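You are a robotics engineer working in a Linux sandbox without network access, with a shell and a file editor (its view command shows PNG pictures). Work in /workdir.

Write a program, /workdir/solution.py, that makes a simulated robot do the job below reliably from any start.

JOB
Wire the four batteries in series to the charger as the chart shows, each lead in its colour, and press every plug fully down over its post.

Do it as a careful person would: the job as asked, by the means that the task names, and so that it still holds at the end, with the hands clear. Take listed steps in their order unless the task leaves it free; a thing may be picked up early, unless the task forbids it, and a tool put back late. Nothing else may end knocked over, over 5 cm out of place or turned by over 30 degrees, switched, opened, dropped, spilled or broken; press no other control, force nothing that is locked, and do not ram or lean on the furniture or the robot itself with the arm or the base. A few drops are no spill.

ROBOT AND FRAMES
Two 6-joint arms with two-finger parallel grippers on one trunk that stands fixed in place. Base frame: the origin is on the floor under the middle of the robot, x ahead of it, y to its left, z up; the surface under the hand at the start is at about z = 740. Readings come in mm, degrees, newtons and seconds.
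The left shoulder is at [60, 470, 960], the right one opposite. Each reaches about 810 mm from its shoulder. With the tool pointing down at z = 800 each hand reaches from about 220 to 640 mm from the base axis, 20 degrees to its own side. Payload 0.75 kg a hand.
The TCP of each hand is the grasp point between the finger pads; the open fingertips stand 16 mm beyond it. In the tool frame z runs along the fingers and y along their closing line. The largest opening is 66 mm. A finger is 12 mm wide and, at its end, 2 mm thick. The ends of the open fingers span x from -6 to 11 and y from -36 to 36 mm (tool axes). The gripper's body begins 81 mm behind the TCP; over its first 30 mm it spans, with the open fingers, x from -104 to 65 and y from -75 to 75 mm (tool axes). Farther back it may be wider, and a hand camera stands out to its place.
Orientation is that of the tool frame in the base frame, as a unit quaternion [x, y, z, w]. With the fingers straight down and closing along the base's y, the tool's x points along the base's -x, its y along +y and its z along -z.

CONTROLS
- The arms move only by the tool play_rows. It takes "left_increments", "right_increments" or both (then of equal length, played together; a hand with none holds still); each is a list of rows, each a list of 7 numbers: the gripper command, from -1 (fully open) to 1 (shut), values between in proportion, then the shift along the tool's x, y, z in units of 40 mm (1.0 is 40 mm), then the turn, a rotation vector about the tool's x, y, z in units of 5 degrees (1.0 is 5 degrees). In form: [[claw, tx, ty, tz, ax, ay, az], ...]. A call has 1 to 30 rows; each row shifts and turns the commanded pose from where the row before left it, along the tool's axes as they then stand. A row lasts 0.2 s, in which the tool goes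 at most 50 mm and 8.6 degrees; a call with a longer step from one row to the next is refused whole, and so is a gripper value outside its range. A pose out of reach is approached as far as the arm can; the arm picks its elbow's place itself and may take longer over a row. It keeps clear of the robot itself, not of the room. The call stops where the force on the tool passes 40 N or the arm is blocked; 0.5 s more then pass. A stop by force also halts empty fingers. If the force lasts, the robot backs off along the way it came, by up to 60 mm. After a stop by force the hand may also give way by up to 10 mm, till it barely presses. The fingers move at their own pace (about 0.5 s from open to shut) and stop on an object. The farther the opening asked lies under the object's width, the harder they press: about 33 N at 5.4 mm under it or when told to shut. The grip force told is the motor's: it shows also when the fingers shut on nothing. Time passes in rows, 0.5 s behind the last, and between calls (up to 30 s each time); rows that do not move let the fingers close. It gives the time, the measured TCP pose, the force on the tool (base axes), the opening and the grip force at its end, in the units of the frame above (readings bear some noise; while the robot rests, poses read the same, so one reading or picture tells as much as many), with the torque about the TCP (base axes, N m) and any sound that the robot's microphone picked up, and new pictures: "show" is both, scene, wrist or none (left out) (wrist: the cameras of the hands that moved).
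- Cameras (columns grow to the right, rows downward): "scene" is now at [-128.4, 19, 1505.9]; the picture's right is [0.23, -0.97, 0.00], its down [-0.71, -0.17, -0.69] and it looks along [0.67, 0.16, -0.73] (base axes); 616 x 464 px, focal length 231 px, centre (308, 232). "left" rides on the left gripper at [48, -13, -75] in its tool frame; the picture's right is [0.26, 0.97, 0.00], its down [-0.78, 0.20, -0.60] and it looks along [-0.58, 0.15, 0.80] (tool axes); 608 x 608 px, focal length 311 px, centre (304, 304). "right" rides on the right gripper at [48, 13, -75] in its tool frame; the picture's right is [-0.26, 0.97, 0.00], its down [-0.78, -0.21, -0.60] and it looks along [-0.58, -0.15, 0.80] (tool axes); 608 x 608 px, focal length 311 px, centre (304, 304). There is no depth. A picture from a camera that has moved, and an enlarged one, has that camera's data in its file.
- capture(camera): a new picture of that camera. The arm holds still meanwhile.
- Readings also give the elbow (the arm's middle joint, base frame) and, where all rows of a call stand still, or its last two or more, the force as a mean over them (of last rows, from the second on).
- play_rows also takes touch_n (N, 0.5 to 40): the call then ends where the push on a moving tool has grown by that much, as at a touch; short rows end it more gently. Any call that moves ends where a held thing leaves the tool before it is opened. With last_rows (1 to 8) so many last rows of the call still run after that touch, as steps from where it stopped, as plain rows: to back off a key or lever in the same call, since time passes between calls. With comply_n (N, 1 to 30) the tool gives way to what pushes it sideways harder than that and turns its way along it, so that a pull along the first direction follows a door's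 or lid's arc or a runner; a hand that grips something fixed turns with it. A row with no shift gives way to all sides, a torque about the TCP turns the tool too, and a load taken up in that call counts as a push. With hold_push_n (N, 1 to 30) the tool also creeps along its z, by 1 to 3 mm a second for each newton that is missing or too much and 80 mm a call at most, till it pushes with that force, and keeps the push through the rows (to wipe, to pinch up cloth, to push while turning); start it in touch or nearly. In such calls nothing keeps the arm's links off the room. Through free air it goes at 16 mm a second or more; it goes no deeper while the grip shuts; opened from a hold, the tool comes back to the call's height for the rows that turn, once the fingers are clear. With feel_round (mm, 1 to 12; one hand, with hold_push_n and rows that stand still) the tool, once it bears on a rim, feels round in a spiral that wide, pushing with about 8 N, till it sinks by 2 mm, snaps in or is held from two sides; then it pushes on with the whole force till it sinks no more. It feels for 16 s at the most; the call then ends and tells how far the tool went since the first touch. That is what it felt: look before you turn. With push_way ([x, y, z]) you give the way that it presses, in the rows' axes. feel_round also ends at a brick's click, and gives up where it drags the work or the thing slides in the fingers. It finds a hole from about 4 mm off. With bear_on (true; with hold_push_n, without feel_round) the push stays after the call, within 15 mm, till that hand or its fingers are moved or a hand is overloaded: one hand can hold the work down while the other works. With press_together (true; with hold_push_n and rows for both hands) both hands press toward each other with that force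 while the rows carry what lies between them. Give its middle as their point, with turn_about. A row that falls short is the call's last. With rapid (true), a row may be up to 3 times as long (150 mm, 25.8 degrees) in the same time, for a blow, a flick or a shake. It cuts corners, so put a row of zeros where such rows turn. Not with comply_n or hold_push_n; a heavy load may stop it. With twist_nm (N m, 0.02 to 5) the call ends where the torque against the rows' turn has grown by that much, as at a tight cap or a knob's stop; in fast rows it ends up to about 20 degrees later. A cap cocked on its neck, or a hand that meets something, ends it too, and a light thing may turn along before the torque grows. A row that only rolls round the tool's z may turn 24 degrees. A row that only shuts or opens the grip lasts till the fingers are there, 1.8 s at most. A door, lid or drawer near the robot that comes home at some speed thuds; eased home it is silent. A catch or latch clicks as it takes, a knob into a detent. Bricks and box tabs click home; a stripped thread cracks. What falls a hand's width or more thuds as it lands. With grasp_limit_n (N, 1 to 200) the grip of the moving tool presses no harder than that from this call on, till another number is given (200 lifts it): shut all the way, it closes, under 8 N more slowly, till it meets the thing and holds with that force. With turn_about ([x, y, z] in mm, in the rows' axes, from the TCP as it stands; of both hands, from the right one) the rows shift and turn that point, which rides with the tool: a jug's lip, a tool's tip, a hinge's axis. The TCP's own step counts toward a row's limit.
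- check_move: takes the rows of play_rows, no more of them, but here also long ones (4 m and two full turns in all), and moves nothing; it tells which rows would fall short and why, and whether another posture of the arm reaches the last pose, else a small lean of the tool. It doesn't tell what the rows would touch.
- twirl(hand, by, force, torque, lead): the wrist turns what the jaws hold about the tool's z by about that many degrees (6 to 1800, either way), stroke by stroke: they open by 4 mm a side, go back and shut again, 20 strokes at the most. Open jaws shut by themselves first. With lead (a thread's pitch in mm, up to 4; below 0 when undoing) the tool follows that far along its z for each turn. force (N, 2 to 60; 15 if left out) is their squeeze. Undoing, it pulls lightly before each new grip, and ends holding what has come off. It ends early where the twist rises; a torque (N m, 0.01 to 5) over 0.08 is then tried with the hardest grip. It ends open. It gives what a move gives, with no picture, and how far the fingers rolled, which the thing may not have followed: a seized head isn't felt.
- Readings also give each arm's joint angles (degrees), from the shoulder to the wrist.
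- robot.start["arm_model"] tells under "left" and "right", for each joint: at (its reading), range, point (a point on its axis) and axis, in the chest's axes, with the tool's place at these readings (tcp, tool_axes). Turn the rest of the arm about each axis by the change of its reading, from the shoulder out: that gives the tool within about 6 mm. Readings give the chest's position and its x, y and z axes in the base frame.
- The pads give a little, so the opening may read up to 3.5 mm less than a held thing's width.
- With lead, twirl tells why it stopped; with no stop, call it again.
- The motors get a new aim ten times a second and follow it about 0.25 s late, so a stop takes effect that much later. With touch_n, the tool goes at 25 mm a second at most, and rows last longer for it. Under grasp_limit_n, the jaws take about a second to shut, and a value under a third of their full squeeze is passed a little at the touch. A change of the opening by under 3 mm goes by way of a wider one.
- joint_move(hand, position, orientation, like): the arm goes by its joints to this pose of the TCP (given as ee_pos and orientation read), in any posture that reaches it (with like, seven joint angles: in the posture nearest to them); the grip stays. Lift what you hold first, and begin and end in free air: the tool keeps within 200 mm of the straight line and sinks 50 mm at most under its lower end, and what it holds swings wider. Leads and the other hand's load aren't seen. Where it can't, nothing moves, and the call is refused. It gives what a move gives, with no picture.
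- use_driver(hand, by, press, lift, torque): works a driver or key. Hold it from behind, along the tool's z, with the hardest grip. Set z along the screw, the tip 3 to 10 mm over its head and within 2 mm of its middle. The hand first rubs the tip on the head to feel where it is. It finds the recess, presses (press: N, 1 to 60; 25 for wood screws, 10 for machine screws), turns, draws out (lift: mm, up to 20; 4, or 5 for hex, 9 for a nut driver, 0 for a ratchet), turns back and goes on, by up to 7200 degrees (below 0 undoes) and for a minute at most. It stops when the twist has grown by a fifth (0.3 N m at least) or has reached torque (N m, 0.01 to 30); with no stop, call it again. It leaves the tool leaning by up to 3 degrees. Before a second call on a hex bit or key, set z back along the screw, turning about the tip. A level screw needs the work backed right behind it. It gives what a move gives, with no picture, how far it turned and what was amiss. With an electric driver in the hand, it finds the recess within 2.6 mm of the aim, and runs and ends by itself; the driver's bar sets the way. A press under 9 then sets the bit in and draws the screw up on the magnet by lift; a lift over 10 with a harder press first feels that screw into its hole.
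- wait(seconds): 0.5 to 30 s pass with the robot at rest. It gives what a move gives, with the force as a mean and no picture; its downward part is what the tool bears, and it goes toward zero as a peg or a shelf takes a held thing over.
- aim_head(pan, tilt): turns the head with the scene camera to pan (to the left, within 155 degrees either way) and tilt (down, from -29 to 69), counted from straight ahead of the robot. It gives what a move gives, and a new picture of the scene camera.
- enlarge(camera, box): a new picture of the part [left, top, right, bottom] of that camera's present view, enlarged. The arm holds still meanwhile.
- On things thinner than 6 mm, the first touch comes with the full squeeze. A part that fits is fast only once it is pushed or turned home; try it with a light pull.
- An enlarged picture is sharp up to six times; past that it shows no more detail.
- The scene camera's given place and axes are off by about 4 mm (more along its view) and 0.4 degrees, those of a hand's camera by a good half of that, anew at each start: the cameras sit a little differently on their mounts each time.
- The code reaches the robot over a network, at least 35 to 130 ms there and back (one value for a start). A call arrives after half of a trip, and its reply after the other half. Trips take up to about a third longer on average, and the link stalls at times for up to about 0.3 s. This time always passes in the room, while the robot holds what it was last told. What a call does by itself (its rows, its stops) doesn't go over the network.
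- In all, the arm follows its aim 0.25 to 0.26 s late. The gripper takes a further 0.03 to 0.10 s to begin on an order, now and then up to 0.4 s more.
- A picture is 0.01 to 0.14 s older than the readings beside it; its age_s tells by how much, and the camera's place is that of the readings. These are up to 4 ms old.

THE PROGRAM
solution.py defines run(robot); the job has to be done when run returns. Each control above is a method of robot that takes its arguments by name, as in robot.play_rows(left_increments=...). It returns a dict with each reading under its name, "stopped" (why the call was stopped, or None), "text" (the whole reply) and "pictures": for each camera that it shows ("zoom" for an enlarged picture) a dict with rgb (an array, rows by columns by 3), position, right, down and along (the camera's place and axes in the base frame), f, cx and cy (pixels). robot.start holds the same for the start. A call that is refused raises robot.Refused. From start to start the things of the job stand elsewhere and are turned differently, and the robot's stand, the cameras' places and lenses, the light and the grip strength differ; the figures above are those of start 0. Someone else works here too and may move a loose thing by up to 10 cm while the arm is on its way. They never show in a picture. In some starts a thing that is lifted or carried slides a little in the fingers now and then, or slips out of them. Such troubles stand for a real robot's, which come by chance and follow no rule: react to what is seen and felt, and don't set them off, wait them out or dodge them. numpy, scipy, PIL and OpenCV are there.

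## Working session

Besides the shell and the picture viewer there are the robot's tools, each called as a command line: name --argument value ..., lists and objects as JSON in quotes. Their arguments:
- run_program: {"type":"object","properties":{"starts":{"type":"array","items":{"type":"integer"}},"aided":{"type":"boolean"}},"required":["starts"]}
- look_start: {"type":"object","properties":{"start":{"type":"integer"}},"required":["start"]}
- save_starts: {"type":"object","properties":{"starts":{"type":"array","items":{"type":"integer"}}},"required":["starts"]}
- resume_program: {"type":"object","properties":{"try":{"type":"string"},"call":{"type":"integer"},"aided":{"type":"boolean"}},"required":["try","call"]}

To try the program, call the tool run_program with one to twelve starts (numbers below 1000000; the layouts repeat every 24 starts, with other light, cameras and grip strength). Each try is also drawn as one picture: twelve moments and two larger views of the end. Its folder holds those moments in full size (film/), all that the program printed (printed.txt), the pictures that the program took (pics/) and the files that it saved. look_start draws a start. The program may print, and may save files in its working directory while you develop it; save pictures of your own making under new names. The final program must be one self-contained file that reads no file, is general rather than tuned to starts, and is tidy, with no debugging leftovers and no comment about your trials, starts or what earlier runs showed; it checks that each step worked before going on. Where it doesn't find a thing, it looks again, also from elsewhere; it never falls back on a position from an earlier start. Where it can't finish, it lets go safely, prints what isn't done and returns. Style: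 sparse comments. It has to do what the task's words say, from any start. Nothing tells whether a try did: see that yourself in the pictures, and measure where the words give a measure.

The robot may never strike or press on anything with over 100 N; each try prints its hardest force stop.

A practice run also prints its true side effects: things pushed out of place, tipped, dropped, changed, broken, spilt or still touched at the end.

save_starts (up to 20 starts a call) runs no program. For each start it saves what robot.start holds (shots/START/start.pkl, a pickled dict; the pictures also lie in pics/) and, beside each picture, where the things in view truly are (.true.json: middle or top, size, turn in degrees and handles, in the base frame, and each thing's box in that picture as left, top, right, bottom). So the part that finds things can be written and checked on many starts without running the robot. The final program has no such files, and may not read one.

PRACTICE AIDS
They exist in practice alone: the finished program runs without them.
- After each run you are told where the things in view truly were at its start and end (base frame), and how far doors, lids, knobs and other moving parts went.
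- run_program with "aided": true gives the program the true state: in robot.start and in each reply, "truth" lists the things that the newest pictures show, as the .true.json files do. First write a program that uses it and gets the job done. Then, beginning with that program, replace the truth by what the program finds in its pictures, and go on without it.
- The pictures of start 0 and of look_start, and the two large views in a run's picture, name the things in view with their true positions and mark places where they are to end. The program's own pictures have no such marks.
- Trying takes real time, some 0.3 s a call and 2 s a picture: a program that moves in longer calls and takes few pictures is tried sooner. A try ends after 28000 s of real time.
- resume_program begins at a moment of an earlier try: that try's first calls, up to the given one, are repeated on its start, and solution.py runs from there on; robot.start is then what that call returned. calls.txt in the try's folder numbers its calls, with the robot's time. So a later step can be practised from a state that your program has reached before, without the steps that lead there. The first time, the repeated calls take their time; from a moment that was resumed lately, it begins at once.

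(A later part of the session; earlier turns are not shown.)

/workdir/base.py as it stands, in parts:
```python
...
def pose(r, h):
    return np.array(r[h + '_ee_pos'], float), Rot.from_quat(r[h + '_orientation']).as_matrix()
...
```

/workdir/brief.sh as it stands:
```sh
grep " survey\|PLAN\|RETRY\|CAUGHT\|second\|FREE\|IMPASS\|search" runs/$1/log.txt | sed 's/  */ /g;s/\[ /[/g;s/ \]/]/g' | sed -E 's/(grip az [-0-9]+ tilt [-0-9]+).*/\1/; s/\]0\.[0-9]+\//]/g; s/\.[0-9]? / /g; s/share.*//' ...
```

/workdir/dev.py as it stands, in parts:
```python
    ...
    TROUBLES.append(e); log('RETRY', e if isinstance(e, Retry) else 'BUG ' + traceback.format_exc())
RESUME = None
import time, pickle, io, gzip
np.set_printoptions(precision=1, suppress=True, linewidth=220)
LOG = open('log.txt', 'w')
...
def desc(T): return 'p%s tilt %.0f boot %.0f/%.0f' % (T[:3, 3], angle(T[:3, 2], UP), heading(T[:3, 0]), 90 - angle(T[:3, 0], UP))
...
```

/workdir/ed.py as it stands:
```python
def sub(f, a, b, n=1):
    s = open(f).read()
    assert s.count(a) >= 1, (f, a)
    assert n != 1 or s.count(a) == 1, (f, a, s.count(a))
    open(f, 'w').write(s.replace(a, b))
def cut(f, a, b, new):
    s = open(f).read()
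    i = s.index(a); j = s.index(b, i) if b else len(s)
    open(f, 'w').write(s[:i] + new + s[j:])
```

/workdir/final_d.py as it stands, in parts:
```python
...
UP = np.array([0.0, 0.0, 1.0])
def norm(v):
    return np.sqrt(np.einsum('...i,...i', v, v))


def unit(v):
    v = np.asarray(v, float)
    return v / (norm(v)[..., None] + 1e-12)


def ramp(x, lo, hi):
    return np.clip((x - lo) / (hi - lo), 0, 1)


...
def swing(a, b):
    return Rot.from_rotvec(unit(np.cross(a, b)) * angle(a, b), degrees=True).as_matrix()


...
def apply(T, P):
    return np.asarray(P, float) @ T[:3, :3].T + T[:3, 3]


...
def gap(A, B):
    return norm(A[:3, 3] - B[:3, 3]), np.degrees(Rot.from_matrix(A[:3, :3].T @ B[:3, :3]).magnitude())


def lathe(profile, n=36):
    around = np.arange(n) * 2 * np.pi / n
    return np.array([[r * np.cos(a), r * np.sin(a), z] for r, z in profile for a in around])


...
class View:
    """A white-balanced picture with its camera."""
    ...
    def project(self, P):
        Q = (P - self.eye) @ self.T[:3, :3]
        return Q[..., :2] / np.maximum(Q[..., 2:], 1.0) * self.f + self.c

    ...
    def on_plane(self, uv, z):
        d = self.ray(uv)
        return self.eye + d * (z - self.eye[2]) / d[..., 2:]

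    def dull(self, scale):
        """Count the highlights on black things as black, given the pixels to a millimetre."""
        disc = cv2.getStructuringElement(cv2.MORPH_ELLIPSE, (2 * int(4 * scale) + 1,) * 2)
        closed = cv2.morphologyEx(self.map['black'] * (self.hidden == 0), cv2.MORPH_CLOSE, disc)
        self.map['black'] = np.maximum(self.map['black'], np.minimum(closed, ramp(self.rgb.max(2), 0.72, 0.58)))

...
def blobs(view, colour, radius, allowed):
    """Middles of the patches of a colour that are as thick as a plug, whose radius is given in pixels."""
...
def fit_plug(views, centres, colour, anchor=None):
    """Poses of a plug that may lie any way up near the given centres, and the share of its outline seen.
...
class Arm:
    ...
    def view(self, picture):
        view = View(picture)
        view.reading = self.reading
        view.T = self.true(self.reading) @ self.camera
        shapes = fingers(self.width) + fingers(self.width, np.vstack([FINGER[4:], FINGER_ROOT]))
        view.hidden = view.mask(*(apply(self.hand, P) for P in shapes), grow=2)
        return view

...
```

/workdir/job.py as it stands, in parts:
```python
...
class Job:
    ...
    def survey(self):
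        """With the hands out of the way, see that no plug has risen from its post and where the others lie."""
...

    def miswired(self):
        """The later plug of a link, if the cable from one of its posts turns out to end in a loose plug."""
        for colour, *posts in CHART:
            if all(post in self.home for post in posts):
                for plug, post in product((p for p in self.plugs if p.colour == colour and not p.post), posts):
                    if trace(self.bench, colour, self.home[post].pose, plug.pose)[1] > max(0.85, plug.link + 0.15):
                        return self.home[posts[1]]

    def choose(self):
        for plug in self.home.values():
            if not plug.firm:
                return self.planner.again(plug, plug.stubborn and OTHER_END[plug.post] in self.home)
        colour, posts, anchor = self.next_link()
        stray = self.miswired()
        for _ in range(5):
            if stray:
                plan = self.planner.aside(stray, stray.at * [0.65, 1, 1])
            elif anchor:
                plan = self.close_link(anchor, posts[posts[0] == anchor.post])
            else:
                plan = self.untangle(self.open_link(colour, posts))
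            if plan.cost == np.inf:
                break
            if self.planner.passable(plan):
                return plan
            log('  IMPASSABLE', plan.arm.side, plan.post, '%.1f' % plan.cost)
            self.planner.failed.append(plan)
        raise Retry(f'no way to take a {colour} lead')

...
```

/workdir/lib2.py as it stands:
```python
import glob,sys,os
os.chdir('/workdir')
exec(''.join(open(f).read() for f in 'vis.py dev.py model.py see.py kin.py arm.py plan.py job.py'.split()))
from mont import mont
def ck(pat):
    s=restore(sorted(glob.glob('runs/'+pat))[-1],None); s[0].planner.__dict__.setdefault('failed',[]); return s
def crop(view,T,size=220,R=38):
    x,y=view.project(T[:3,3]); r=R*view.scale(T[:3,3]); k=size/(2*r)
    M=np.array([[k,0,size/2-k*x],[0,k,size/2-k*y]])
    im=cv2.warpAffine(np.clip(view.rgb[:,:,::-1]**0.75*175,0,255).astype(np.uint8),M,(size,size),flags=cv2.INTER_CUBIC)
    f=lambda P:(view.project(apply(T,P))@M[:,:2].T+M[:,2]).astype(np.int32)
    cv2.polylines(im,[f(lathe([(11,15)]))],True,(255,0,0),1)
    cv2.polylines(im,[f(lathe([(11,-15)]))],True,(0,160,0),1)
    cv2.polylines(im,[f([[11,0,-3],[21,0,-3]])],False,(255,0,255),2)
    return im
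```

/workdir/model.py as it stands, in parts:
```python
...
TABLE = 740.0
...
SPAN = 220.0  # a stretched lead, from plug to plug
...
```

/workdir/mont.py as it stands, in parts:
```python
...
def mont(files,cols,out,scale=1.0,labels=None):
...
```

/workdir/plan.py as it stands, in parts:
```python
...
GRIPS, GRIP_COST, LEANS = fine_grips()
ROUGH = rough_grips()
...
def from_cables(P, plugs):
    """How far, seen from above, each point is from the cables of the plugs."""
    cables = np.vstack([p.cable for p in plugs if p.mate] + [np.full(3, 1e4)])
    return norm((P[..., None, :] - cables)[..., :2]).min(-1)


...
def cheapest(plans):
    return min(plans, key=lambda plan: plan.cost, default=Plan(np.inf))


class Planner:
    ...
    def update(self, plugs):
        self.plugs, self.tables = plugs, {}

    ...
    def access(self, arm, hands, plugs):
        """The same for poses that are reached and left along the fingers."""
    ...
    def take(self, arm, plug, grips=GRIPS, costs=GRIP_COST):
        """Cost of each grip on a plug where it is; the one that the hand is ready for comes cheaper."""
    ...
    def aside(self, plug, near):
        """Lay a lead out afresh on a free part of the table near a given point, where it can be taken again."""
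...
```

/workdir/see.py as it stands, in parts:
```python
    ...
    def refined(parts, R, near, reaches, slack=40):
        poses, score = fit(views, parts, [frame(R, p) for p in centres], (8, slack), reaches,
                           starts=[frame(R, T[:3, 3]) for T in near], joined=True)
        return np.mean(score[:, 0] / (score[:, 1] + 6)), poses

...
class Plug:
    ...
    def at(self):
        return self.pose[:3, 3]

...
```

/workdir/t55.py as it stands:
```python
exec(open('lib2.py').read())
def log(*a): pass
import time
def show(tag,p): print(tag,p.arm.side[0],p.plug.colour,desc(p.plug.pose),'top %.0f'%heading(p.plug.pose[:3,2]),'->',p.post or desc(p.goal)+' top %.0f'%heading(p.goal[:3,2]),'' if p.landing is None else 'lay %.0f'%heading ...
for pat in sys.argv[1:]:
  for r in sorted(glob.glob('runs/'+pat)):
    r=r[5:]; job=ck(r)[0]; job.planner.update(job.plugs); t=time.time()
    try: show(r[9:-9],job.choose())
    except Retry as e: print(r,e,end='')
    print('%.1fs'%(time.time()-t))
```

View /workdir/viz/a.png

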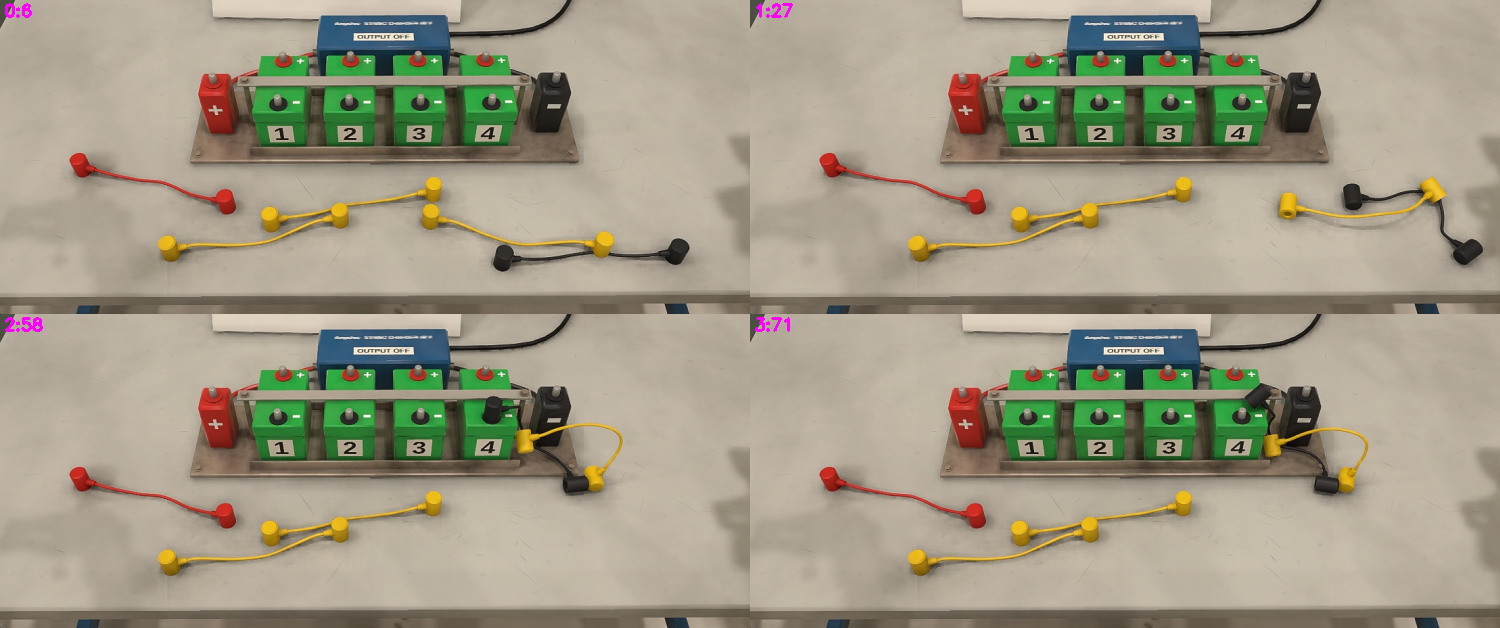

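```bash
cd /workdir; sed -n '1,163p' see.py; sed -n '245,290p' see.py
```

```text
# ---------------------------------------------------------------- finding the rack, plugs and leads

def find_rack(view):
    """The rack's pose in a view of the whole bench, or None."""
    v, u = np.nonzero(view.map['green'] > 0.5)
    P = view.on_plane(np.column_stack([u, v]), TABLE + TOP)
    P = P[(P[:, 0] < 700) & (abs(P[:, 1]) < 400)]
    if len(P) < 500:
        return None
    near = P[P[:, 0] < np.percentile(P[:, 0], 60)]
    T = turned(-np.degrees(np.arctan(np.polyfit(near[:, 1], near[:, 0], 1)[0])),
               (np.median(P[:, 0]) + 25, np.mean(np.percentile(near[:, 1], (2, 98))), TABLE))
    T = align(view, RACK, T, 45)
    (T,), score = fit([view], RACK, [T], (20, 3), (14, 10, 8, 5, 3, 2, 2), (0, 0, TOP))
    return T if score[0, 0] > 0.2 * score[0, 1] else None


def blobs(view, colour, radius, allowed):
    """Middles of the patches of a colour that are as thick as a plug, whose radius is given in pixels."""
    mask = ((view.map[colour] > 0.5) & (view.hidden == 0)).astype(np.uint8)
    _, labels, stats, _ = cv2.connectedComponentsWithStats(1 - mask, connectivity=4)
    mask |= (stats[:, cv2.CC_STAT_AREA] < 1.2 * radius ** 2)[labels]
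    depth = cv2.distanceTransform(mask, cv2.DIST_L2, 5)
    weight = cv2.GaussianBlur(depth, (0, 0), 0.4 * radius) * (depth > 0.62 * radius) * allowed
    spots = []
    while weight.max() > 0 and len(spots) < 16:
        v, u = np.unravel_index(weight.argmax(), weight.shape)
        if depth[v, u] < 1.7 * radius:
            spots.append(np.array([u, v], float))
        cv2.circle(weight, (int(u), int(v)), int(1.6 * depth[v, u]) + 1, 0, -1)
    return spots


def cylinder(eye, rays, radius, lo, hi):
    """Distance along rays to a cylinder round the z axis (infinite where they miss), and its normals there."""
    a, b = np.sum(rays[..., :2] ** 2, -1) + 1e-9, np.sum(eye[..., :2] * rays[..., :2], -1)
    half = np.sqrt(np.maximum(b * b - a * (np.sum(eye[..., :2] ** 2, -1) - radius ** 2), 0)) / a
    ends = [(z - eye[..., 2]) / (rays[..., 2] + 1e-9) for z in (lo, hi)]
    side, end = -b / a - half, np.minimum(*ends)
    t = np.maximum(side, end)
    normals = np.where((side > end)[..., None], (eye + t[..., None] * rays) * [1, 1, 0] / radius, -np.sign(rays) * UP)
    return np.where(t < np.minimum(side + 2 * half, np.maximum(*ends)), t, np.inf), normals


def mismatch(view, colour, poses):
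    """How badly each pose explains the plug's patch of colour and the shading in it; 1 is not at all."""
    middle = poses[0, :3, 3]
    grid = np.mgrid[-26:26.1:1.3, -26:26.1:1.3].reshape(2, -1).T
    uv = view.project(middle) + grid[norm(grid) < 26] * view.scale(middle)
    uv = uv[sample(view.hidden, uv[None])[0] == 0]
    inside = sample(view.map[colour], uv[None])[0] if len(uv) else np.zeros(0)
    if (inside > 0.5).sum() < 30:
        return np.ones(len(poses))
    light = np.log(sample(view.rgb, uv[None])[0].max(1) + 0.03)
    inner = sample(cv2.erode(view.map[colour], np.ones((3, 3))), uv[None])[0] > 0.5
    R = poses[:, :3, :3]
    eye, rays = (view.eye - poses[:, None, :3, 3]) @ R, view.ray(uv) @ R
    t, normals = cylinder(eye, rays, 11, -15, 15)
    P = eye + np.minimum(t, 1e4)[..., None] * rays
    r = norm(P[..., :2])
    hole, rim = (P[..., 2] < -14.9) & (r < 5.5), (abs(P[..., 2]) > 13) & (r > 9)
    rim |= (P[..., 2] < -14.9) & (abs(r - 6.5) < 1)
    for radius, lo, hi in ((4.3, 9, 15), (3.4, 15, 20.5), (2.5, 20.5, 28)):
        s, n = cylinder((eye + 3 * UP)[..., [1, 2, 0]], rays[..., [1, 2, 0]], radius, lo, hi)
        normals = np.where((s < t)[..., None], n[..., [2, 0, 1]], normals)
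        hole, rim, t = hole & (s >= t), rim & (s >= t), np.minimum(s, t)
    hit = np.isfinite(t)
    # Brightness goes with the way a surface faces, and falls toward the table.
    n = normals @ np.swapaxes(R, 1, 2)
    h = np.where(hit, view.eye[2] + np.minimum(t, 1e4) * view.ray(uv)[:, 2] - middle[2], 0)[..., None] / 15
    X = np.concatenate([n, n * n, n * np.roll(n, 1, -1), h, h * h], -1)
    spread = np.mean(abs(light - np.median(light[inside > 0.5]))[inside > 0.5]) + 0.02
    weight = hit * inner * ~hole * ~rim
    for _ in range(2):
        W = np.swapaxes(X * weight[..., None], 1, 2)
        off = light - (X @ np.linalg.solve(W @ X + 0.05 * np.eye(11), (W @ light)[..., None]))[..., 0]
        weight = weight / (1 + (off / spread) ** 2)
    shade = np.where(hole, ramp(off, -0.2, 0), 1 - np.exp(-(1.6 * off / spread) ** 2))
    shade = np.where(inner & ~rim, shade, 0.25)
    return np.where(hit, 1 - inside * (1 - shade), inside).sum(1) / inside.sum()


def fit_plug(views, centres, colour, anchor=None):
    """Poses of a plug that may lie any way up near the given centres, and the share of its outline seen.

    anchor is where the other end of its lead is held, if it is.
    """
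    def refined(parts, R, near, reaches, slack=40):
        poses, score = fit(views, parts, [frame(R, p) for p in centres], (8, slack), reaches,
                           starts=[frame(R, T[:3, 3]) for T in near], joined=True)
        return np.mean(score[:, 0] / (score[:, 1] + 6)), poses

    def doubt(poses, turns):
        turn = poses[0] @ turns
        cost = np.mean([mismatch(view, colour, T @ turns) for view, T in zip(views, poses)], 0)
        cost += 0.3 * ramp(turn[:, 2, 0], -0.35, -0.6) + 0.1 * ramp(turn[:, 2, 2], -0.3, -0.7)
        if anchor is not None:
            cost += 0.1 * ramp(turn[:, :3, 0] @ unit(anchor - centres[0]), 0.3, -0.3)
        return cost - 0.02 * (turn[:, 2, 2] > 0.98) - 0.02 * (abs(turn[:, 2, 2]) < 0.05)

    parts = plug_parts(colour)
    reach = int(np.clip(4 * views[-1].scale(centres[-1]), 5, 14))
    leans = [(0, 0)] + [(a, 45) for a in range(0, 360, 60)] + [(a, 90) for a in range(0, 180, 45)]
    bodies = [refined(parts[:1], turned(a, back=b)[:3, :3], [frame(p=p) for p in centres], (reach, reach // 2, 3, 2))
              for a, b in leans]
    bodies.sort(key=lambda body: -body[0])
    # The outline is nearly the same whichever end is nearer.
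    (share, best), ray = bodies[0], unit(centres[-1] - views[-1].eye)
    bodies.insert(1, refined(parts[:1], swing(UP, best[0][:3, 2] - 2 * ray * (ray @ best[0][:3, 2])), best, (3, 2)))
    distinct = []
    for _, poses in (body for body in bodies if body[0] > 0.7 * share or body is bodies[0]):
        if all(abs(poses[0][:3, 2] @ other[0][:3, 2]) < 0.96 for other in distinct):
            distinct.append(poses)
    turns = np.array([turned(0, back=flip) @ turned(a) for flip in (0, 180) for a in range(0, 360, 10)])
    results = []
    for poses in distinct[:3]:
        slack = 40
        if abs(poses[0][2, 2]) < 0.35:
            slack = 0.5
            poses = refined(parts[:1], swing(UP, poses[0][:3, 2] * [1, 1, 0]), poses, (3, 2), slack)[1]
        cost = doubt(poses, turns)
        for k in cost.reshape(2, -1).argmin(1) + [0, len(turns) // 2]:
            share, found = refined(parts, (poses[0] @ turns[k])[:3, :3], poses, (4, 3, 2, 2), slack)
            results.append((doubt(found, turns[:1])[0] - 0.3 * share, found, share))
            if DEBUG > 1: print('      %.3f %.2f %.3f' % (results[-1][0] + 0.3 * share, share, results[-1][0]), desc(found[0]))
    return min(results, key=lambda result: result[0])[1:]


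def arch(A, B):
    """A smooth curve of the cable's length from plug A to plug B."""
    a, b = apply(A, (21, 0, -3)), apply(B, (21, 0, -3))
    t = np.linspace(0, 1, 37)[:, None]
    curves = [(1 - t) ** 3 * a + 3 * t * (1 - t) ** 2 * (a + k * A[:3, 0]) + 3 * t * t * (1 - t) * (b + k * B[:3, 0])
              + t ** 3 * b for k in range(30, 170, 10)]
    return min(curves, key=lambda P: abs(norm(np.diff(P, axis=0)).sum() - (SPAN - 42)))


def trace(view, colour, A, B):
    """The best way for a cable from plug A to plug B through the picture, and the share of it in colour."""
    curve = arch(A, B)
    uv = view.project(curve)
    normals = unit(np.gradient(uv, axis=0))[:, ::-1] * [1, -1]
    aside = np.arange(-40, 41) * view.scale(curve[0])
    grid = uv[:, None] + aside[None, :, None] * normals[:, None]
    seen = sample(cv2.GaussianBlur(view.map[colour], (0, 0), 1.0), grid)
    jump = np.subtract.outer(np.arange(81), np.arange(81))
    total, back = -0.1 * (np.arange(81) - 40.0) ** 2, []
    for row in seen[1:]:
        options = total[None] - 0.012 * jump ** 2
        back.append(options.argmax(1))
        total = options.max(1) + row
    path = [np.argmax(total - 0.1 * (np.arange(81) - 40.0) ** 2)]
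    for came in back[::-1]:
        path.insert(0, came[path[0]])
    rows = np.arange(len(uv))
    way = grid[rows, path]
    length = norm(np.diff(view.on_plane(way, curve[:, 2:]), axis=0)).sum()
    steps = np.diff(curve, axis=0)
    bend = np.max(norm(np.diff(unit(steps), axis=0)) / norm(steps[1:]))
    return way, seen[rows, path].mean() - ramp(abs(length - (SPAN - 42)), 25, 100) - 0.4 * ramp(bend, 0.08, 0.3)


def pair_up(view, plugs):
    """Give each plug the mate that its cable leads to."""
    links = {(a, b): trace(view, a.colour, a.pose, b.pose) for a, b in combinations(plugs, 2)
             if a.colour == b.colour and not (a.post and b.post) and norm(a.at - b.at) < SPAN + 20}

    def best(rest):
        if len(rest) < 2:
            return 0, []
        a, options = rest[0], [best(rest[1:])]
        for b in rest[1:]:
            if (a, b) in links:
                total, pairs = best([p for p in rest[1:] if p is not b])
                known = (0.3 if a.lead is b.lead else -0.3) if a.lead and b.lead else 0
                options.append((total + links[a, b][1] + known + 1.5, pairs + [(a, b)]))
        return max(options, key=lambda option: option[0])

    for a, b in best(plugs)[1]:
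        a.mate, b.mate = b, a
        a.lead = b.lead = object()
        a.link = b.link = links[a, b][1]
        a.way, b.way = links[a, b][0], links[a, b][0][::-1]
        # A cable sags to the table between its plugs.
        heights = 2.5 + 9.5 * ramp(abs(np.linspace([-1], [1], len(a.way))), 0.4, 0.9)
        a.cable = b.cable = view.on_plane(a.way, TABLE + heights)


def lies_under(view, a, b):
    """Whether the lead of plug a passes under that of plug b."""
    def fine(way):
        return np.column_stack([np.interp(np.arange(0, len(way) - 1, 0.2), np.arange(len(way)), c) for c in way.T])

    mine, theirs = fine(a.way), fine(b.way)
    apart = norm(mine[:, None] - theirs[None])
    close = apart.min(1) < 2.0
    if not close.any():
        return False
    i = np.nonzero(close)[0]
    j = apart[i].argmin(1)
    if a.colour == b.colour:
        # A cable is highest next to its plugs.
        return np.minimum(j, len(theirs) - j).min() < np.minimum(i, len(mine) - i).min()
    spots = (mine[i] + theirs[j])[None] / 2
    return sample(view.map[b.colour], spots).mean() > sample(view.map[a.colour], spots).mean()
```

```bash
cd /workdir; cat > t61.py <<'EOF'
exec(open('t55.py').read().split('for pat')[0])
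job=ck('055_start2405/ck_0027_plan.pkl')[0]; view=job.bench; rack=job.rack
P = view.on_plane(np.dstack(np.meshgrid(np.arange(view.w), np.arange(view.h))), TABLE + 15)
allowed = (P[..., 0] > 255) & (P[..., 0] < rack[0, 3] + 90) & (abs(P[..., 1]) < 620)
scale = view.scale(np.median(P[allowed > view.hidden], 0)); view.dull(scale)
ims=[]
for spot in blobs(view, 'yellow', 11 * scale, allowed):
    for h in (15,45,75):
        (pose,), share = fit_plug([view], [view.on_plane(spot, TABLE + h)], 'yellow')
        print(h,desc(pose),'%.2f'%share)
        if pose[1,3]<-300: ims.append(crop(view,pose,400,50))
mont(ims,3,'viz/a.png')
job=ck('055_start2405/ck_0074_plan.pkl')[0]; pl=job.planner; pl.update(job.plugs)
grips, costs = np.vstack([GRIPS, ROUGH]), np.append(GRIP_COST, np.full(len(ROUGH), 7))
for p in job.plugs[-3:]:
    print(p.colour,desc(p.pose),[pl.take(a,p,grips,costs).min() for a in job.arms],[(costs+pl.access(a,p.pose@grips,[])).min() for a in job.arms], pl.aside(p,p.at*[.8,1,1]).cost)
EOF
python3 t61.py
```

```text
15 p[334.5 259.7 755.2] tilt 1 boot -74/0 0.81
45 p[316.6 249.5 784.2] tilt 7 boot -74/-2 0.72
75 p[298.  239.  814.3] tilt 12 boot -75/-2 0.63
15 p[ 400.2 -216.6  752.5] tilt 90 boot -104/14 0.71
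45 p[ 378.8 -208.6  782.7] tilt 90 boot -104/14 0.47
75 p[ 357.2 -199.   814.2] tilt 113 boot -104/6 0.59
15 p[384.4  45.7 754.6] tilt 2 boot 99/-1 0.70
45 p[364.1  44.1 784. ] tilt 7 boot 100/-1 0.71
75 p[344.   41.8 813.5] tilt 12 boot 100/-0 0.59
15 p[ 425.5 -413.6  756.5] tilt 90 boot 122/-18 0.31
45 p[ 402.3 -397.2  784.4] tilt 69 boot 130/14 0.60
75 p[ 380.2 -380.6  814.8] tilt 53 boot -117/-10 0.41
15 p[378.8 135.9 754.6] tilt 2 boot -75/-0 0.78
45 p[358.8 130.4 784.1] tilt 7 boot -76/0 0.73
75 p[338.4 124.9 814. ] tilt 12 boot -77/-0 0.61
15 p[426.  -78.5 755.1] tilt 2 boot 99/-1 0.81
45 p[404.4 -75.5 784.1] tilt 8 boot 99/-2 0.73
75 p[381.8 -72.5 814.7] tilt 13 boot 100/-3 0.60
yellow p[ 469.3 -308.5  751. ] tilt 90 boot -107/73 [np.float64(inf), np.float64(7.766991818432911)] [np.float64(inf), np.float64(1.1120554972792638)] 14.726499934758111
yellow p[ 520.9 -211.6  758.6] tilt 38 boot -49/17 [np.float64(inf), np.float64(inf)] [np.float64(inf), np.float64(inf)] inf
black p[ 461.  -279.1  751. ] tilt 90 boot -13/-7 [np.float64(inf), np.float64(inf)] [np.float64(inf), np.float64(3.837344009893793)] inf
```

View /workdir/viz/a.png

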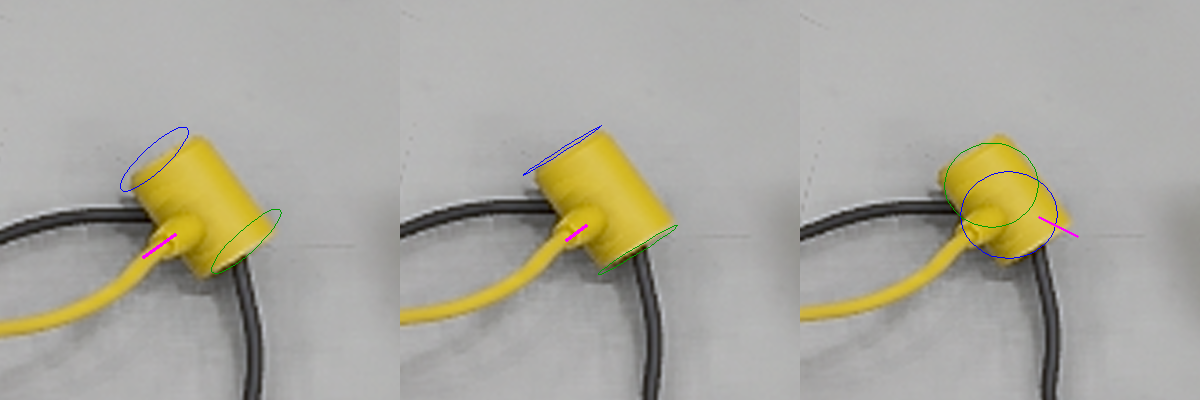

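```bash
cd /workdir; cp see.py see_v8.py; cp job.py job_v9.py; cp plan.py plan_v9.py; cat > e5.py <<'EOF'
from ed import *
sub('see.py', '''        if abs(poses[0][2, 2]) < 0.35:
            slack = 0.5
            poses = refined(parts[:1], swing(UP, poses[0][:3, 2] * [1, 1, 0]), poses, (3, 2), slack)[1]
''', '''        if abs(poses[0][2, 2]) < 0.35:  # it lies flat, unless the outline is plainly against that
            flat_share, flat = refined(parts[:1], swing(UP, poses[0][:3, 2] * [1, 1, 0]), poses, (3, 2), 0.5)
            RATIOS.append(flat_share / (share + 1e-9))  #dev
            if flat_share >= 0.65 * share:
                poses, slack = flat, 0.5
''')
sub('see.py', '''    for _, poses in (body for body in bodies if body[0] > 0.7 * share or body is bodies[0]):
        if all(abs(poses[0][:3, 2] @ other[0][:3, 2]) < 0.96 for other in distinct):
            distinct.append(poses)
''', '''    for body in (body for body in bodies if body[0] > 0.7 * share or body is bodies[0]):
        if all(abs(body[1][0][:3, 2] @ other[0][:3, 2]) < 0.96 for _, other in distinct):
            distinct.append(body)
''')
sub('see.py', "    for poses in distinct[:3]:", "    for share, poses in distinct[:3]:")
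sub('dev.py', "RESUME = None\n", "RESUME = None\nRATIOS = []\n")
EOF
python3 e5.py; cat > t62.py <<'EOF'
exec(open('t55.py').read().split('for pat')[0])
def resurvey(job):
    for a in job.arms: a.park=lambda:None
    v=View(job.bench._pic); job.overview=lambda:v
    job.survey()
def sketch(job):
    v=job.bench; im=np.ascontiguousarray(np.clip(v.rgb[:,:,::-1]*170,0,255).astype(np.uint8))
    for p in job.plugs:
        if p.post: continue
        if p.way is not None: cv2.polylines(im,[p.way.astype(np.int32)],False,(255,0,0),1)
        cv2.polylines(im,[v.project(apply(p.pose,lathe([(11,15)]))).astype(np.int32)],True,(0,200,0),1)
        cv2.polylines(im,[v.project(apply(p.pose,[[11,0,-3],[25,0,-3]])).astype(np.int32)],False,(255,0,255),2)
    return im
if __name__=='__main__' and sys.argv[0]=='t62.py':
  ims=[]
  for r in sys.argv[1:]:
    job=ck(r)[0]; resurvey(job); print(np.round(RATIOS,2)*100); RATIOS.clear()
    for p in job.plugs: print(p.colour,desc(p.pose),'%.2f link %.2f'%(getattr(p,'share',0),p.link),min([from_cables(p.at,[q]) for q in job.plugs if q not in (p,p.mate)]).round())
    try: show(r,job.choose()); print()
    except Retry as e: print(e)
    ims.append(sketch(job))
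  mont(ims,1,'viz/a.png')
EOF
python3 t62.py 055_start2405/ck_0027_plan.pkl 054_start2419/ck_0025_plan.pkl
```

```text
[65. 96. 59. 90. 37. 64. 97. 92.]
red p[469.8 408.2 755.6] tilt 3 boot -103/-3 0.79 link 0.92 212.0
red p[406.9 198.  755.3] tilt 1 boot 74/1 0.79 link 0.92 62.0
yellow p[334.5 259.7 755.3] tilt 1 boot -74/0 0.81 link 0.96 86.0
yellow p[425.7 -78.5 755.4] tilt 2 boot 99/-1 0.81 link 0.96 152.0
yellow p[378.2 135.8 755.4] tilt 2 boot -75/-0 0.78 link 0.96 22.0
yellow p[ 424.5 -413.8  755. ] tilt 73 boot 125/12 0.76 link 0.95 9.0
yellow p[ 401.3 -217.   751. ] tilt 90 boot -104/14 0.71 link 0.95 106.0
yellow p[383.9  45.6 755.4] tilt 2 boot 99/-1 0.70 link 0.96 21.0
black p[ 329.9 -432.6  751. ] tilt 90 boot 35/-15 0.71 link -0.99 85.0
black p[ 416.  -305.6  751. ] tilt 90 boot -98/-18 0.65 link -0.99 26.0
055_start2405/ck_0027_plan.pkl r yellow p[ 424.5 -413.8  755. ] tilt 73 boot 125/12 top 32 -> p[ 345. -350.  756.] tilt 0 boot 70/0 top 0 lay 70 cost 18.5 az -100 tilt 30 True 
[94. 86. 88. 56. 90. 63. 94.]
red p[428.4 274.9 751. ] tilt 90 boot 92/33 0.69 link 0.87 64.0
red p[349.  470.6 751. ] tilt 90 boot -52/42 0.68 link 0.87 29.0
yellow p[ 405.2 -104.1  755.4] tilt 2 boot 91/-0 0.78 link 0.95 88.0
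yellow p[ 478.6 -338.3  755.6] tilt 3 boot 123/-3 0.77 link 0.91 43.0
yellow p[389.4 114.9 755.5] tilt 2 boot -83/-0 0.77 link 0.95 187.0
yellow p[ 348.  -162.7  755.3] tilt 2 boot -54/1 0.76 link 0.91 98.0
yellow p[354.2 346.6 751. ] tilt 90 boot -32/-2 0.72 link 0.91 65.0
yellow p[348.5 441.7 755.5] tilt 70 boot -2/64 0.67 link 0.91 28.0
black p[ 438.2 -444.3  755.7] tilt 4 boot 94/-2 0.78 link 0.80 127.0
black p[ 409.9 -227.1  755.4] tilt 2 boot -83/1 0.78 link 0.80 22.0
054_start2419/ck_0025_plan.pkl r black p[ 409.9 -227.1  755.4] tilt 2 boot -83/1 top 165 -> charger - lay -145 cost 11.7 az -140 tilt 30 False 
```

View /workdir/viz/a.png

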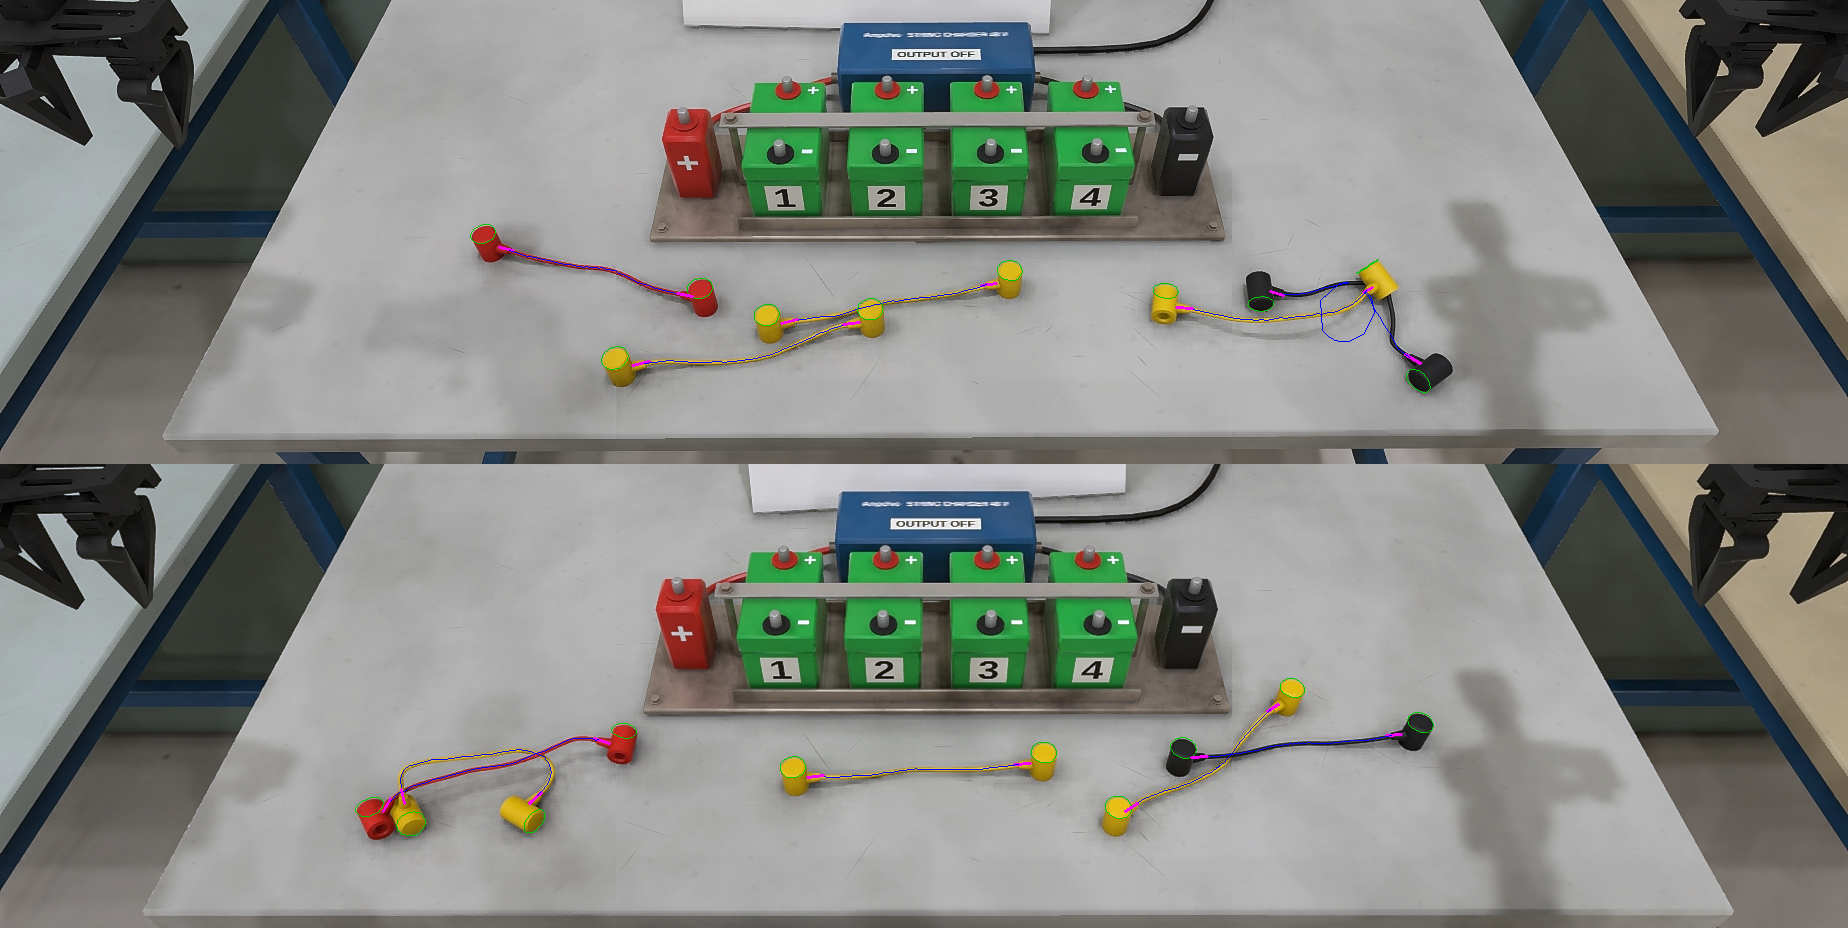

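```bash
cd /workdir; cat > e6.py <<'EOF'
from ed import *
sub('see.py', "flat_share >= 0.65 * share", "flat_share >= 0.5 * share")
sub('see.py', '''def arch(A, B):''', '''def kinked(curve):
    """From 0 to 1 as a curve bends more sharply than a cable does."""
    steps = np.diff(curve, axis=0)
    return ramp(np.max(norm(np.diff(unit(steps), axis=0)) / norm(steps[1:])), 0.08, 0.3)


def arch(A, B):''')
sub('see.py', "    return min(curves, key=lambda P: abs(norm(np.diff(P, axis=0)).sum() - (SPAN - 42)))", "    return min(curves, key=lambda P: abs(norm(np.diff(P, axis=0)).sum() - (SPAN - 42)) + 50 * kinked(P))")
sub('see.py', '''    steps = np.diff(curve, axis=0)
    bend = np.max(norm(np.diff(unit(steps), axis=0)) / norm(steps[1:]))
''', '')
sub('see.py', "0.4 * ramp(bend, 0.08, 0.3)", "0.4 * kinked(curve)")
sub('job.py', '''    def miswired(self):''', '''    def make_room(self, colour):
        """Lay aside a lead that has a plug close beside one of this colour."""
        loose = [p for p in self.plugs if not p.post]
        beside = [p for p in loose if p.anchor is None
                  and any(q.colour == colour and q not in (p, p.mate) and norm(p.at - q.at) < 70 for q in loose)]
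        return cheapest(self.planner.aside(p, p.at * [0.8, 1, 1]) for p in beside)

    def miswired(self):''')
sub('job.py', '''            if plan.cost == np.inf:
                break
''', '''            if plan.cost == np.inf:
                plan = self.make_room(colour)
            if plan.cost == np.inf:
                break
''')
EOF
python3 e6.py; cat > t63.py <<'EOF'
exec(open('t62.py').read())
n=0
for pat in sys.argv[1:]:
  for r in sorted(glob.glob('runs/'+pat)):
    r=r[5:]
    if '055_start2405' in r and int(r[-13:-9])>74: continue
    job=ck(r)[0]; old=[(p.colour,p.pose.copy(),p.mate and p.mate.at.copy(),p.link) for p in job.plugs if not p.post]
    for p in job.plugs: p.lead=None
    resurvey(job); n+=1
    new=[p for p in job.plugs if not p.post]
    if len(new)!=len(old): print(r,'count',len(old),len(new))
    for c,T,m,l in old:
        p=min(new,key=lambda p:norm(p.at-T[:3,3])); g=gap(p.pose,T)
        if g[0]>3 or g[1]>10: print(r,c,'pose',desc(T),'->',desc(p.pose))
        if (m is None)!=(p.mate is None) or m is not None and norm(m-p.mate.at)>10: print(r,c,'MATE',T[:3,3],m,p.mate and p.mate.at)
        elif abs(l-p.link)>0.1: print(r,c,'link %.2f -> %.2f'%(l,p.link))
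print(n)
EOF
(python3 t63.py '053*/ck*plan.pkl' '04[389]*/ck_0006_plan.pkl' > d1.txt 2>&1 &) ; python3 t63.py '05[45]*/ck*plan.pkl' '03*/ck_0006_plan.pkl' > d2.txt 2>&1; sleep 20; cat d1.txt d2.txt | sed 's/  */ /g'
```

```text
054_start2403/ck_0025_plan.pkl yellow link 0.82 -> 0.94
054_start2403/ck_0025_plan.pkl yellow link 0.82 -> 0.94
054_start2403/ck_0058_plan.pkl yellow link 0.82 -> 0.94
054_start2403/ck_0058_plan.pkl yellow link 0.82 -> 0.94
054_start2403/ck_0087_plan.pkl yellow link 0.82 -> 0.95
054_start2403/ck_0087_plan.pkl yellow link 0.82 -> 0.95
054_start2403/ck_0121_plan.pkl yellow link 0.81 -> 0.94
054_start2403/ck_0121_plan.pkl yellow link 0.81 -> 0.94
054_start2403/ck_0160_plan.pkl yellow link 0.82 -> 0.94
054_start2403/ck_0160_plan.pkl yellow link 0.82 -> 0.94
055_start2405/ck_0027_plan.pkl count 9 10
055_start2405/ck_0027_plan.pkl yellow MATE [ 401.3 -217. 751. ] None [ 424.5 -413.8 755. ]
055_start2405/ck_0027_plan.pkl black link -0.99 -> 0.74
055_start2405/ck_0027_plan.pkl black link -0.99 -> 0.74
185
```

```bash
cd /workdir; sh brief.sh 055_start2424 | grep -v "survey" | cut -c1-170; for s in 2424 2427; do grep -v "CAL\|proud" runs/055_start$s/log.txt | sed 's/  */ /g' | cut -c1-170 | grep -B11 "RETRY the .*\(held$\|sight\)"; echo ======; done
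```

```text
 6 CAUGHT yellow [404 -42 755.1] yellow [5 -0.3] 2
 6 PLAN right black p[412 -297 755.3] tilt 1 boot 111/-1 -> 4 - boot -80 lay -125 cost 4 grip az 180 tilt 30
 40 FREE 4 - D 160 az -117 p[442 -286 751.] tilt 90 boot 25/5 top rel 52 
 40 PLAN right black p[442 -286 751.] tilt 90 boot 25/5 -> charger - boot 150 cost 4 grip az -90 tilt 50
 70 CAUGHT yellow [404 -42 755.1] yellow [4 -2.2] 0
 70 PLAN right yellow p[404 -42 755.1] tilt 0 boot -108/-0 -> [420 -200 756.] boot -110 lay -110 cost 6 grip az 90 tilt 30
 89 PLAN right yellow p[416 -114 755.2] tilt 1 boot 93/-0 -> 3 - boot -120 lay -165 cost 11 grip az -170 tilt 25
 123 FREE 3 - D 157 az -153 p[375 -119 751.] tilt 90 boot -49/11 top rel 14 
 123 second inf stand 34.9
 123 PLAN right yellow p[515 -48 850.] tilt 0 boot -124/0 -> 3 - boot -150 lay -105 cost 15 grip az 180 tilt 30
 161 FREE 3 - D 150 az -119 p[443 -180 751.] tilt 90 boot 100/0 top rel -52 
 161 second inf stand inf
 161 PLAN right yellow p[515 -48 850.] tilt 0 boot -153/0 -> 3 - boot 170 lay -145 cost 13 grip az 180 tilt 30
 193 FREE 3 - D 150 az -156 p[377 -109 751.] tilt 90 boot 66/4 top rel -48 
 193 second 23 stand 9.5
 193 PLAN right yellow p[377 -109 751.] tilt 90 boot 66/4 -> [343 -48 759.1] boot 0 cost 9 grip az 100 tilt 65
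 209 FREE 3 - D 180 az 179 p[335 -47 758.5] tilt 43 boot 27/29 top rel -27 
 209 second 20 stand 6.6
 209 PLAN right yellow p[335 -47 758.5] tilt 43 boot 27/29 -> [343 -48 756.] boot 0 cost 6 grip az 160 tilt 35
 225 FREE 3 - D 164 az 177 p[351 -38 755.3] tilt 2 boot 21/1 top rel -15 
 225 PLAN right yellow p[351 -38 755.3] tilt 2 boot 21/1 -> 4 + boot 120 cost 2 grip az -30 tilt 35
 263 PLAN left yellow p[381 258 755.1] tilt 0 boot -94/-0 -> 2 - boot -100 lay -145 cost 10 grip az 10 tilt 30
 292 FREE 2 - D 168 az -133 p[399 -76 751.] tilt 90 boot -7/17 top rel 36 
 292 PLAN right yellow p[399 -76 751.] tilt 90 boot -7/17 -> 3 + boot -170 cost 5 grip az -110 tilt 50
 324 RETRY the yellow plug cannot go onto 3 + the way it is held
 333 FREE 2 - D 161 az -131 p[408 -74 751.] tilt 90 boot 175/89 top rel 31 
 333 PLAN right yellow p[408 -74 751.] tilt 90 boot 175/89 -> 3 + boot -180 cost 2 grip az 180 tilt 50
 383 PLAN right yellow p[405 -191 751.] tilt 90 boot -126/4 -> 1 - boot 170 lay -145 cost 16 grip az -100 tilt 55
 416 FREE 1 - D 134 az -146 p[402 66 751.] tilt 90 boot 89/9 top rel -35 
 416 PLAN left yellow p[402 66 751.] tilt 90 boot 89/9 -> 2 + boot -180 cost 4 grip az 100 tilt 50
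 451 PLAN left red p[405 376 755.4] tilt 2 boot -80/-1 -> charger + boot -180 lay -135 cost 6 grip az 160 tilt 25
 460 RETRY the red plug cannot go onto charger + the way it is held
 469 PLAN left red p[428 383 751.] tilt 90 boot -55/5 -> charger + boot -180 lay -135 cost 10 grip az 100 tilt 50
 489 RETRY the rack is not in sight
 498 PLAN left red p[427 378 751.] tilt 90 boot -51/31 -> charger + boot -180 lay -135 cost 11 grip az 120 tilt 50
 528 FREE charger + D 164 az -137 p[435 123 751.] tilt 90 boot 74/64 top rel -58 
 528 PLAN left red p[435 123 751.] tilt 90 boot 74/64 -> 1 + boot -160 cost 6 grip az 150 tilt 50
 321 foot [ 0.1 1.3 22.9] lean [-0.1 -0.4] F [-9.8 -4.3 2.3]
 322 held [ 9.7 0.3 16.5] [-49.8 -1.7 -28.3] 0.63 
 322 rack right [ 0. 0.2 -0.2] [-0.1 0.2 0.1] (np.float64(257.0), np.float64(1084.0))
 322 foot [-1.5 0.6 17.4] lean [2.6 2.8] F [-12.4 -5. 1.2]
 323 held [ 9.6 0.2 16.4] [-49.5 -1.2 -28.9] 0.70 
 323 rack right [ 0.2 0.6 -0.4] [0.2 0. 0.3] (np.float64(256.0), np.float64(1113.0))
 323 foot [ 1.3 3.8 15. ] lean [-0.5 -0.9] F [-13.5 -6.2 7.7]
 324 held [ 9.6 0.2 16.6] [-50.2 -1. -27.6] 0.72 
 324 rack right [-0.5 -0.7 0.6] [-0.2 -0.2 -0.3] (np.float64(232.0), np.float64(1062.0))
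 324 foot [ 0.8 -3.7 31.9] lean [-0.1 1.4] F [ 0.1 2.4 -6.9]
 324 adapt -48 inf
 324 RETRY the yellow plug cannot go onto 3 + the way it is held
--
 453 inspect 0.79 p[403.4 375.5 754.1] tilt 0 boot -83/0 off [-2.4 -0.7 -1.3]
 454 near 28 81/93 p[405.7 376.2 755.1] tilt 0 boot -83/0 miss [ -1.5 -1.7 -29.4] F [ 0.9 -2.4 2.9] 
 455 near 0 85/110 p[405.7 376.2 755.1] tilt 0 boot -83/0 miss [ 2.9 -2.2 -0.6] F [ 1.9 -1.5 3.8] 
 456 near 0 90/112 p[405.7 376.2 755.1] tilt 0 boot -82/0 miss [ 0. -1.8 -1.8] F [ 6. -3. -6.6] 
 457 width 20.7
 458 held [ 1.9 -0.2 10.5] [-18.7 -0.7 -54.2] 0.82 
 458 adapt 0 0.0
 460 held [ 2.3 -2. 3.2] [ 20.5 -1.3 -53.5] 0.48 TURNED 42
 460 rack left [1.6 1.5 0.5] [-0.7 -0.1 -1.2] (np.float64(174.0), np.float64(568.0))
 460 foot [-16.7 -2.5 45.5] lean [-35. 8.] F [ 1.2 -1.2 3.1]
 460 adapt -48 inf
 460 RETRY the red plug cannot go onto charger + the way it is held
--
 486 rack left [-0.1 0.3 0. ] [ 0.1 -0.1 0. ] (np.float64(145.0), np.float64(444.0))
 486 foot [-1.7 -0.3 22.7] lean [0. 0.2] F [-11.9 1.2 1. ]
 487 held [ 6.9 -0.4 15.8] [-43.6 -1. -37.1] 0.65 
 487 rack left [ 0.1 -0.7 0.3] [ 2.8 0.9 -0.3] (np.float64(128.0), np.float64(465.0))
 487 foot [-1. 1. 18.2] lean [-0.8 2.6] F [-11.3 1.5 1.3]
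 488 held [ 6.8 -0.4 15.7] [-44.2 -0.7 -36.4] 0.64 
 488 rack left [ 0.2 -0.7 -0.4] [ 0.5 -0.3 1. ] (np.float64(113.0), np.float64(382.0))
 488 foot [ 1.4 3. 12.4] lean [1.4 0. ] F [-17.6 5.8 10.3]
 489 held [ 6.9 -0.1 15.8] [-44. 0.3 -36.7] 0.66 
 489 rack left [ 0.1 -0.3 0.7] [ 4. 2.2 -0.6] (np.float64(89.0), np.float64(530.0))
 489 rack left [ 0.1 -0.3 0.7] [ 4. 2.1 -0.6] (np.float64(88.0), np.float64(530.0))
 489 RETRY the rack is not in sight
======
 68 rack right [0.1 0.1 0.3] [-1.4 1.1 0.1] (np.float64(127.0), np.float64(649.0))
 68 foot [-1.9 0.3 21.4] lean [-1.2 -1.9] F [-9.3 -0.3 1.2]
 69 held [ 8.1 0.4 18.1] [-42.8 -1. -38.1] 0.63 
 69 rack right [ 1. 1.9 -1.3] [-0.6 0.5 1.2] (np.float64(104.0), np.float64(656.0))
 69 foot [-0.2 -4.3 19. ] lean [-0.3 -2.2] F [-9.8 -1.4 0.5]
 70 held [ 8. 0.3 18.1] [-43.2 -0.5 -37.7] 0.67 
 70 rack right [ 0.5 1.4 -0.5] [-2.7 0.9 0.6] (np.float64(97.0), np.float64(677.0))
 70 foot [-0.5 -6. 26.8] lean [-0.6 -1.8] F [ 0.6 -0.1 -5.4]
 71 held [ 8.2 0.4 17.7] [-43.3 -1.4 -37.5] 0.63 
 71 rack right [-0. 0.2 0.4] [-2.6 0.8 -0.9] (np.float64(94.0), np.float64(658.0))
 71 rack right [ 0.5 1.9 -0.4] [-2.5 0. 0.3] (np.float64(82.0), np.float64(659.0))
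 71 RETRY the rack is not in sight
======
```

```bash
cd /workdir; sleep 30; cat d1.txt | sed 's/  */ /g'; pgrep -f t63; python3 t62.py 055_start2405/ck_0027_plan.pkl 055_start2405/ck_0074_plan.pkl | grep ck_
```

```text
055_start2405/ck_0027_plan.pkl r yellow p[ 424.5 -413.8  755. ] tilt 73 boot 125/12 top 32 -> p[ 345. -350.  756.] tilt 0 boot 70/0 top 0 lay 70 cost 18.5 az -100 tilt 30 True 
055_start2405/ck_0074_plan.pkl r yellow p[ 469.3 -308.5  751. ] tilt 90 boot -107/73 top 163 -> p[ 395. -150.  752.] tilt 90 boot -90/45 top -180 lay -90 cost 14.7 az -80 tilt 0 False 
```

```bash
cd /workdir; python3 t63.py '053_start100*/ck*plan.pkl' > d1.txt 2>&1 & python3 t63.py '053_start10[12]*/ck*plan.pkl' '052*/ck_0[01]*plan.pkl' '04[389]*/ck_0006_plan.pkl' > d2.txt 2>&1; wait; cat d1.txt d2.txt | sed 's/  */ /g'
```

```text
66
```

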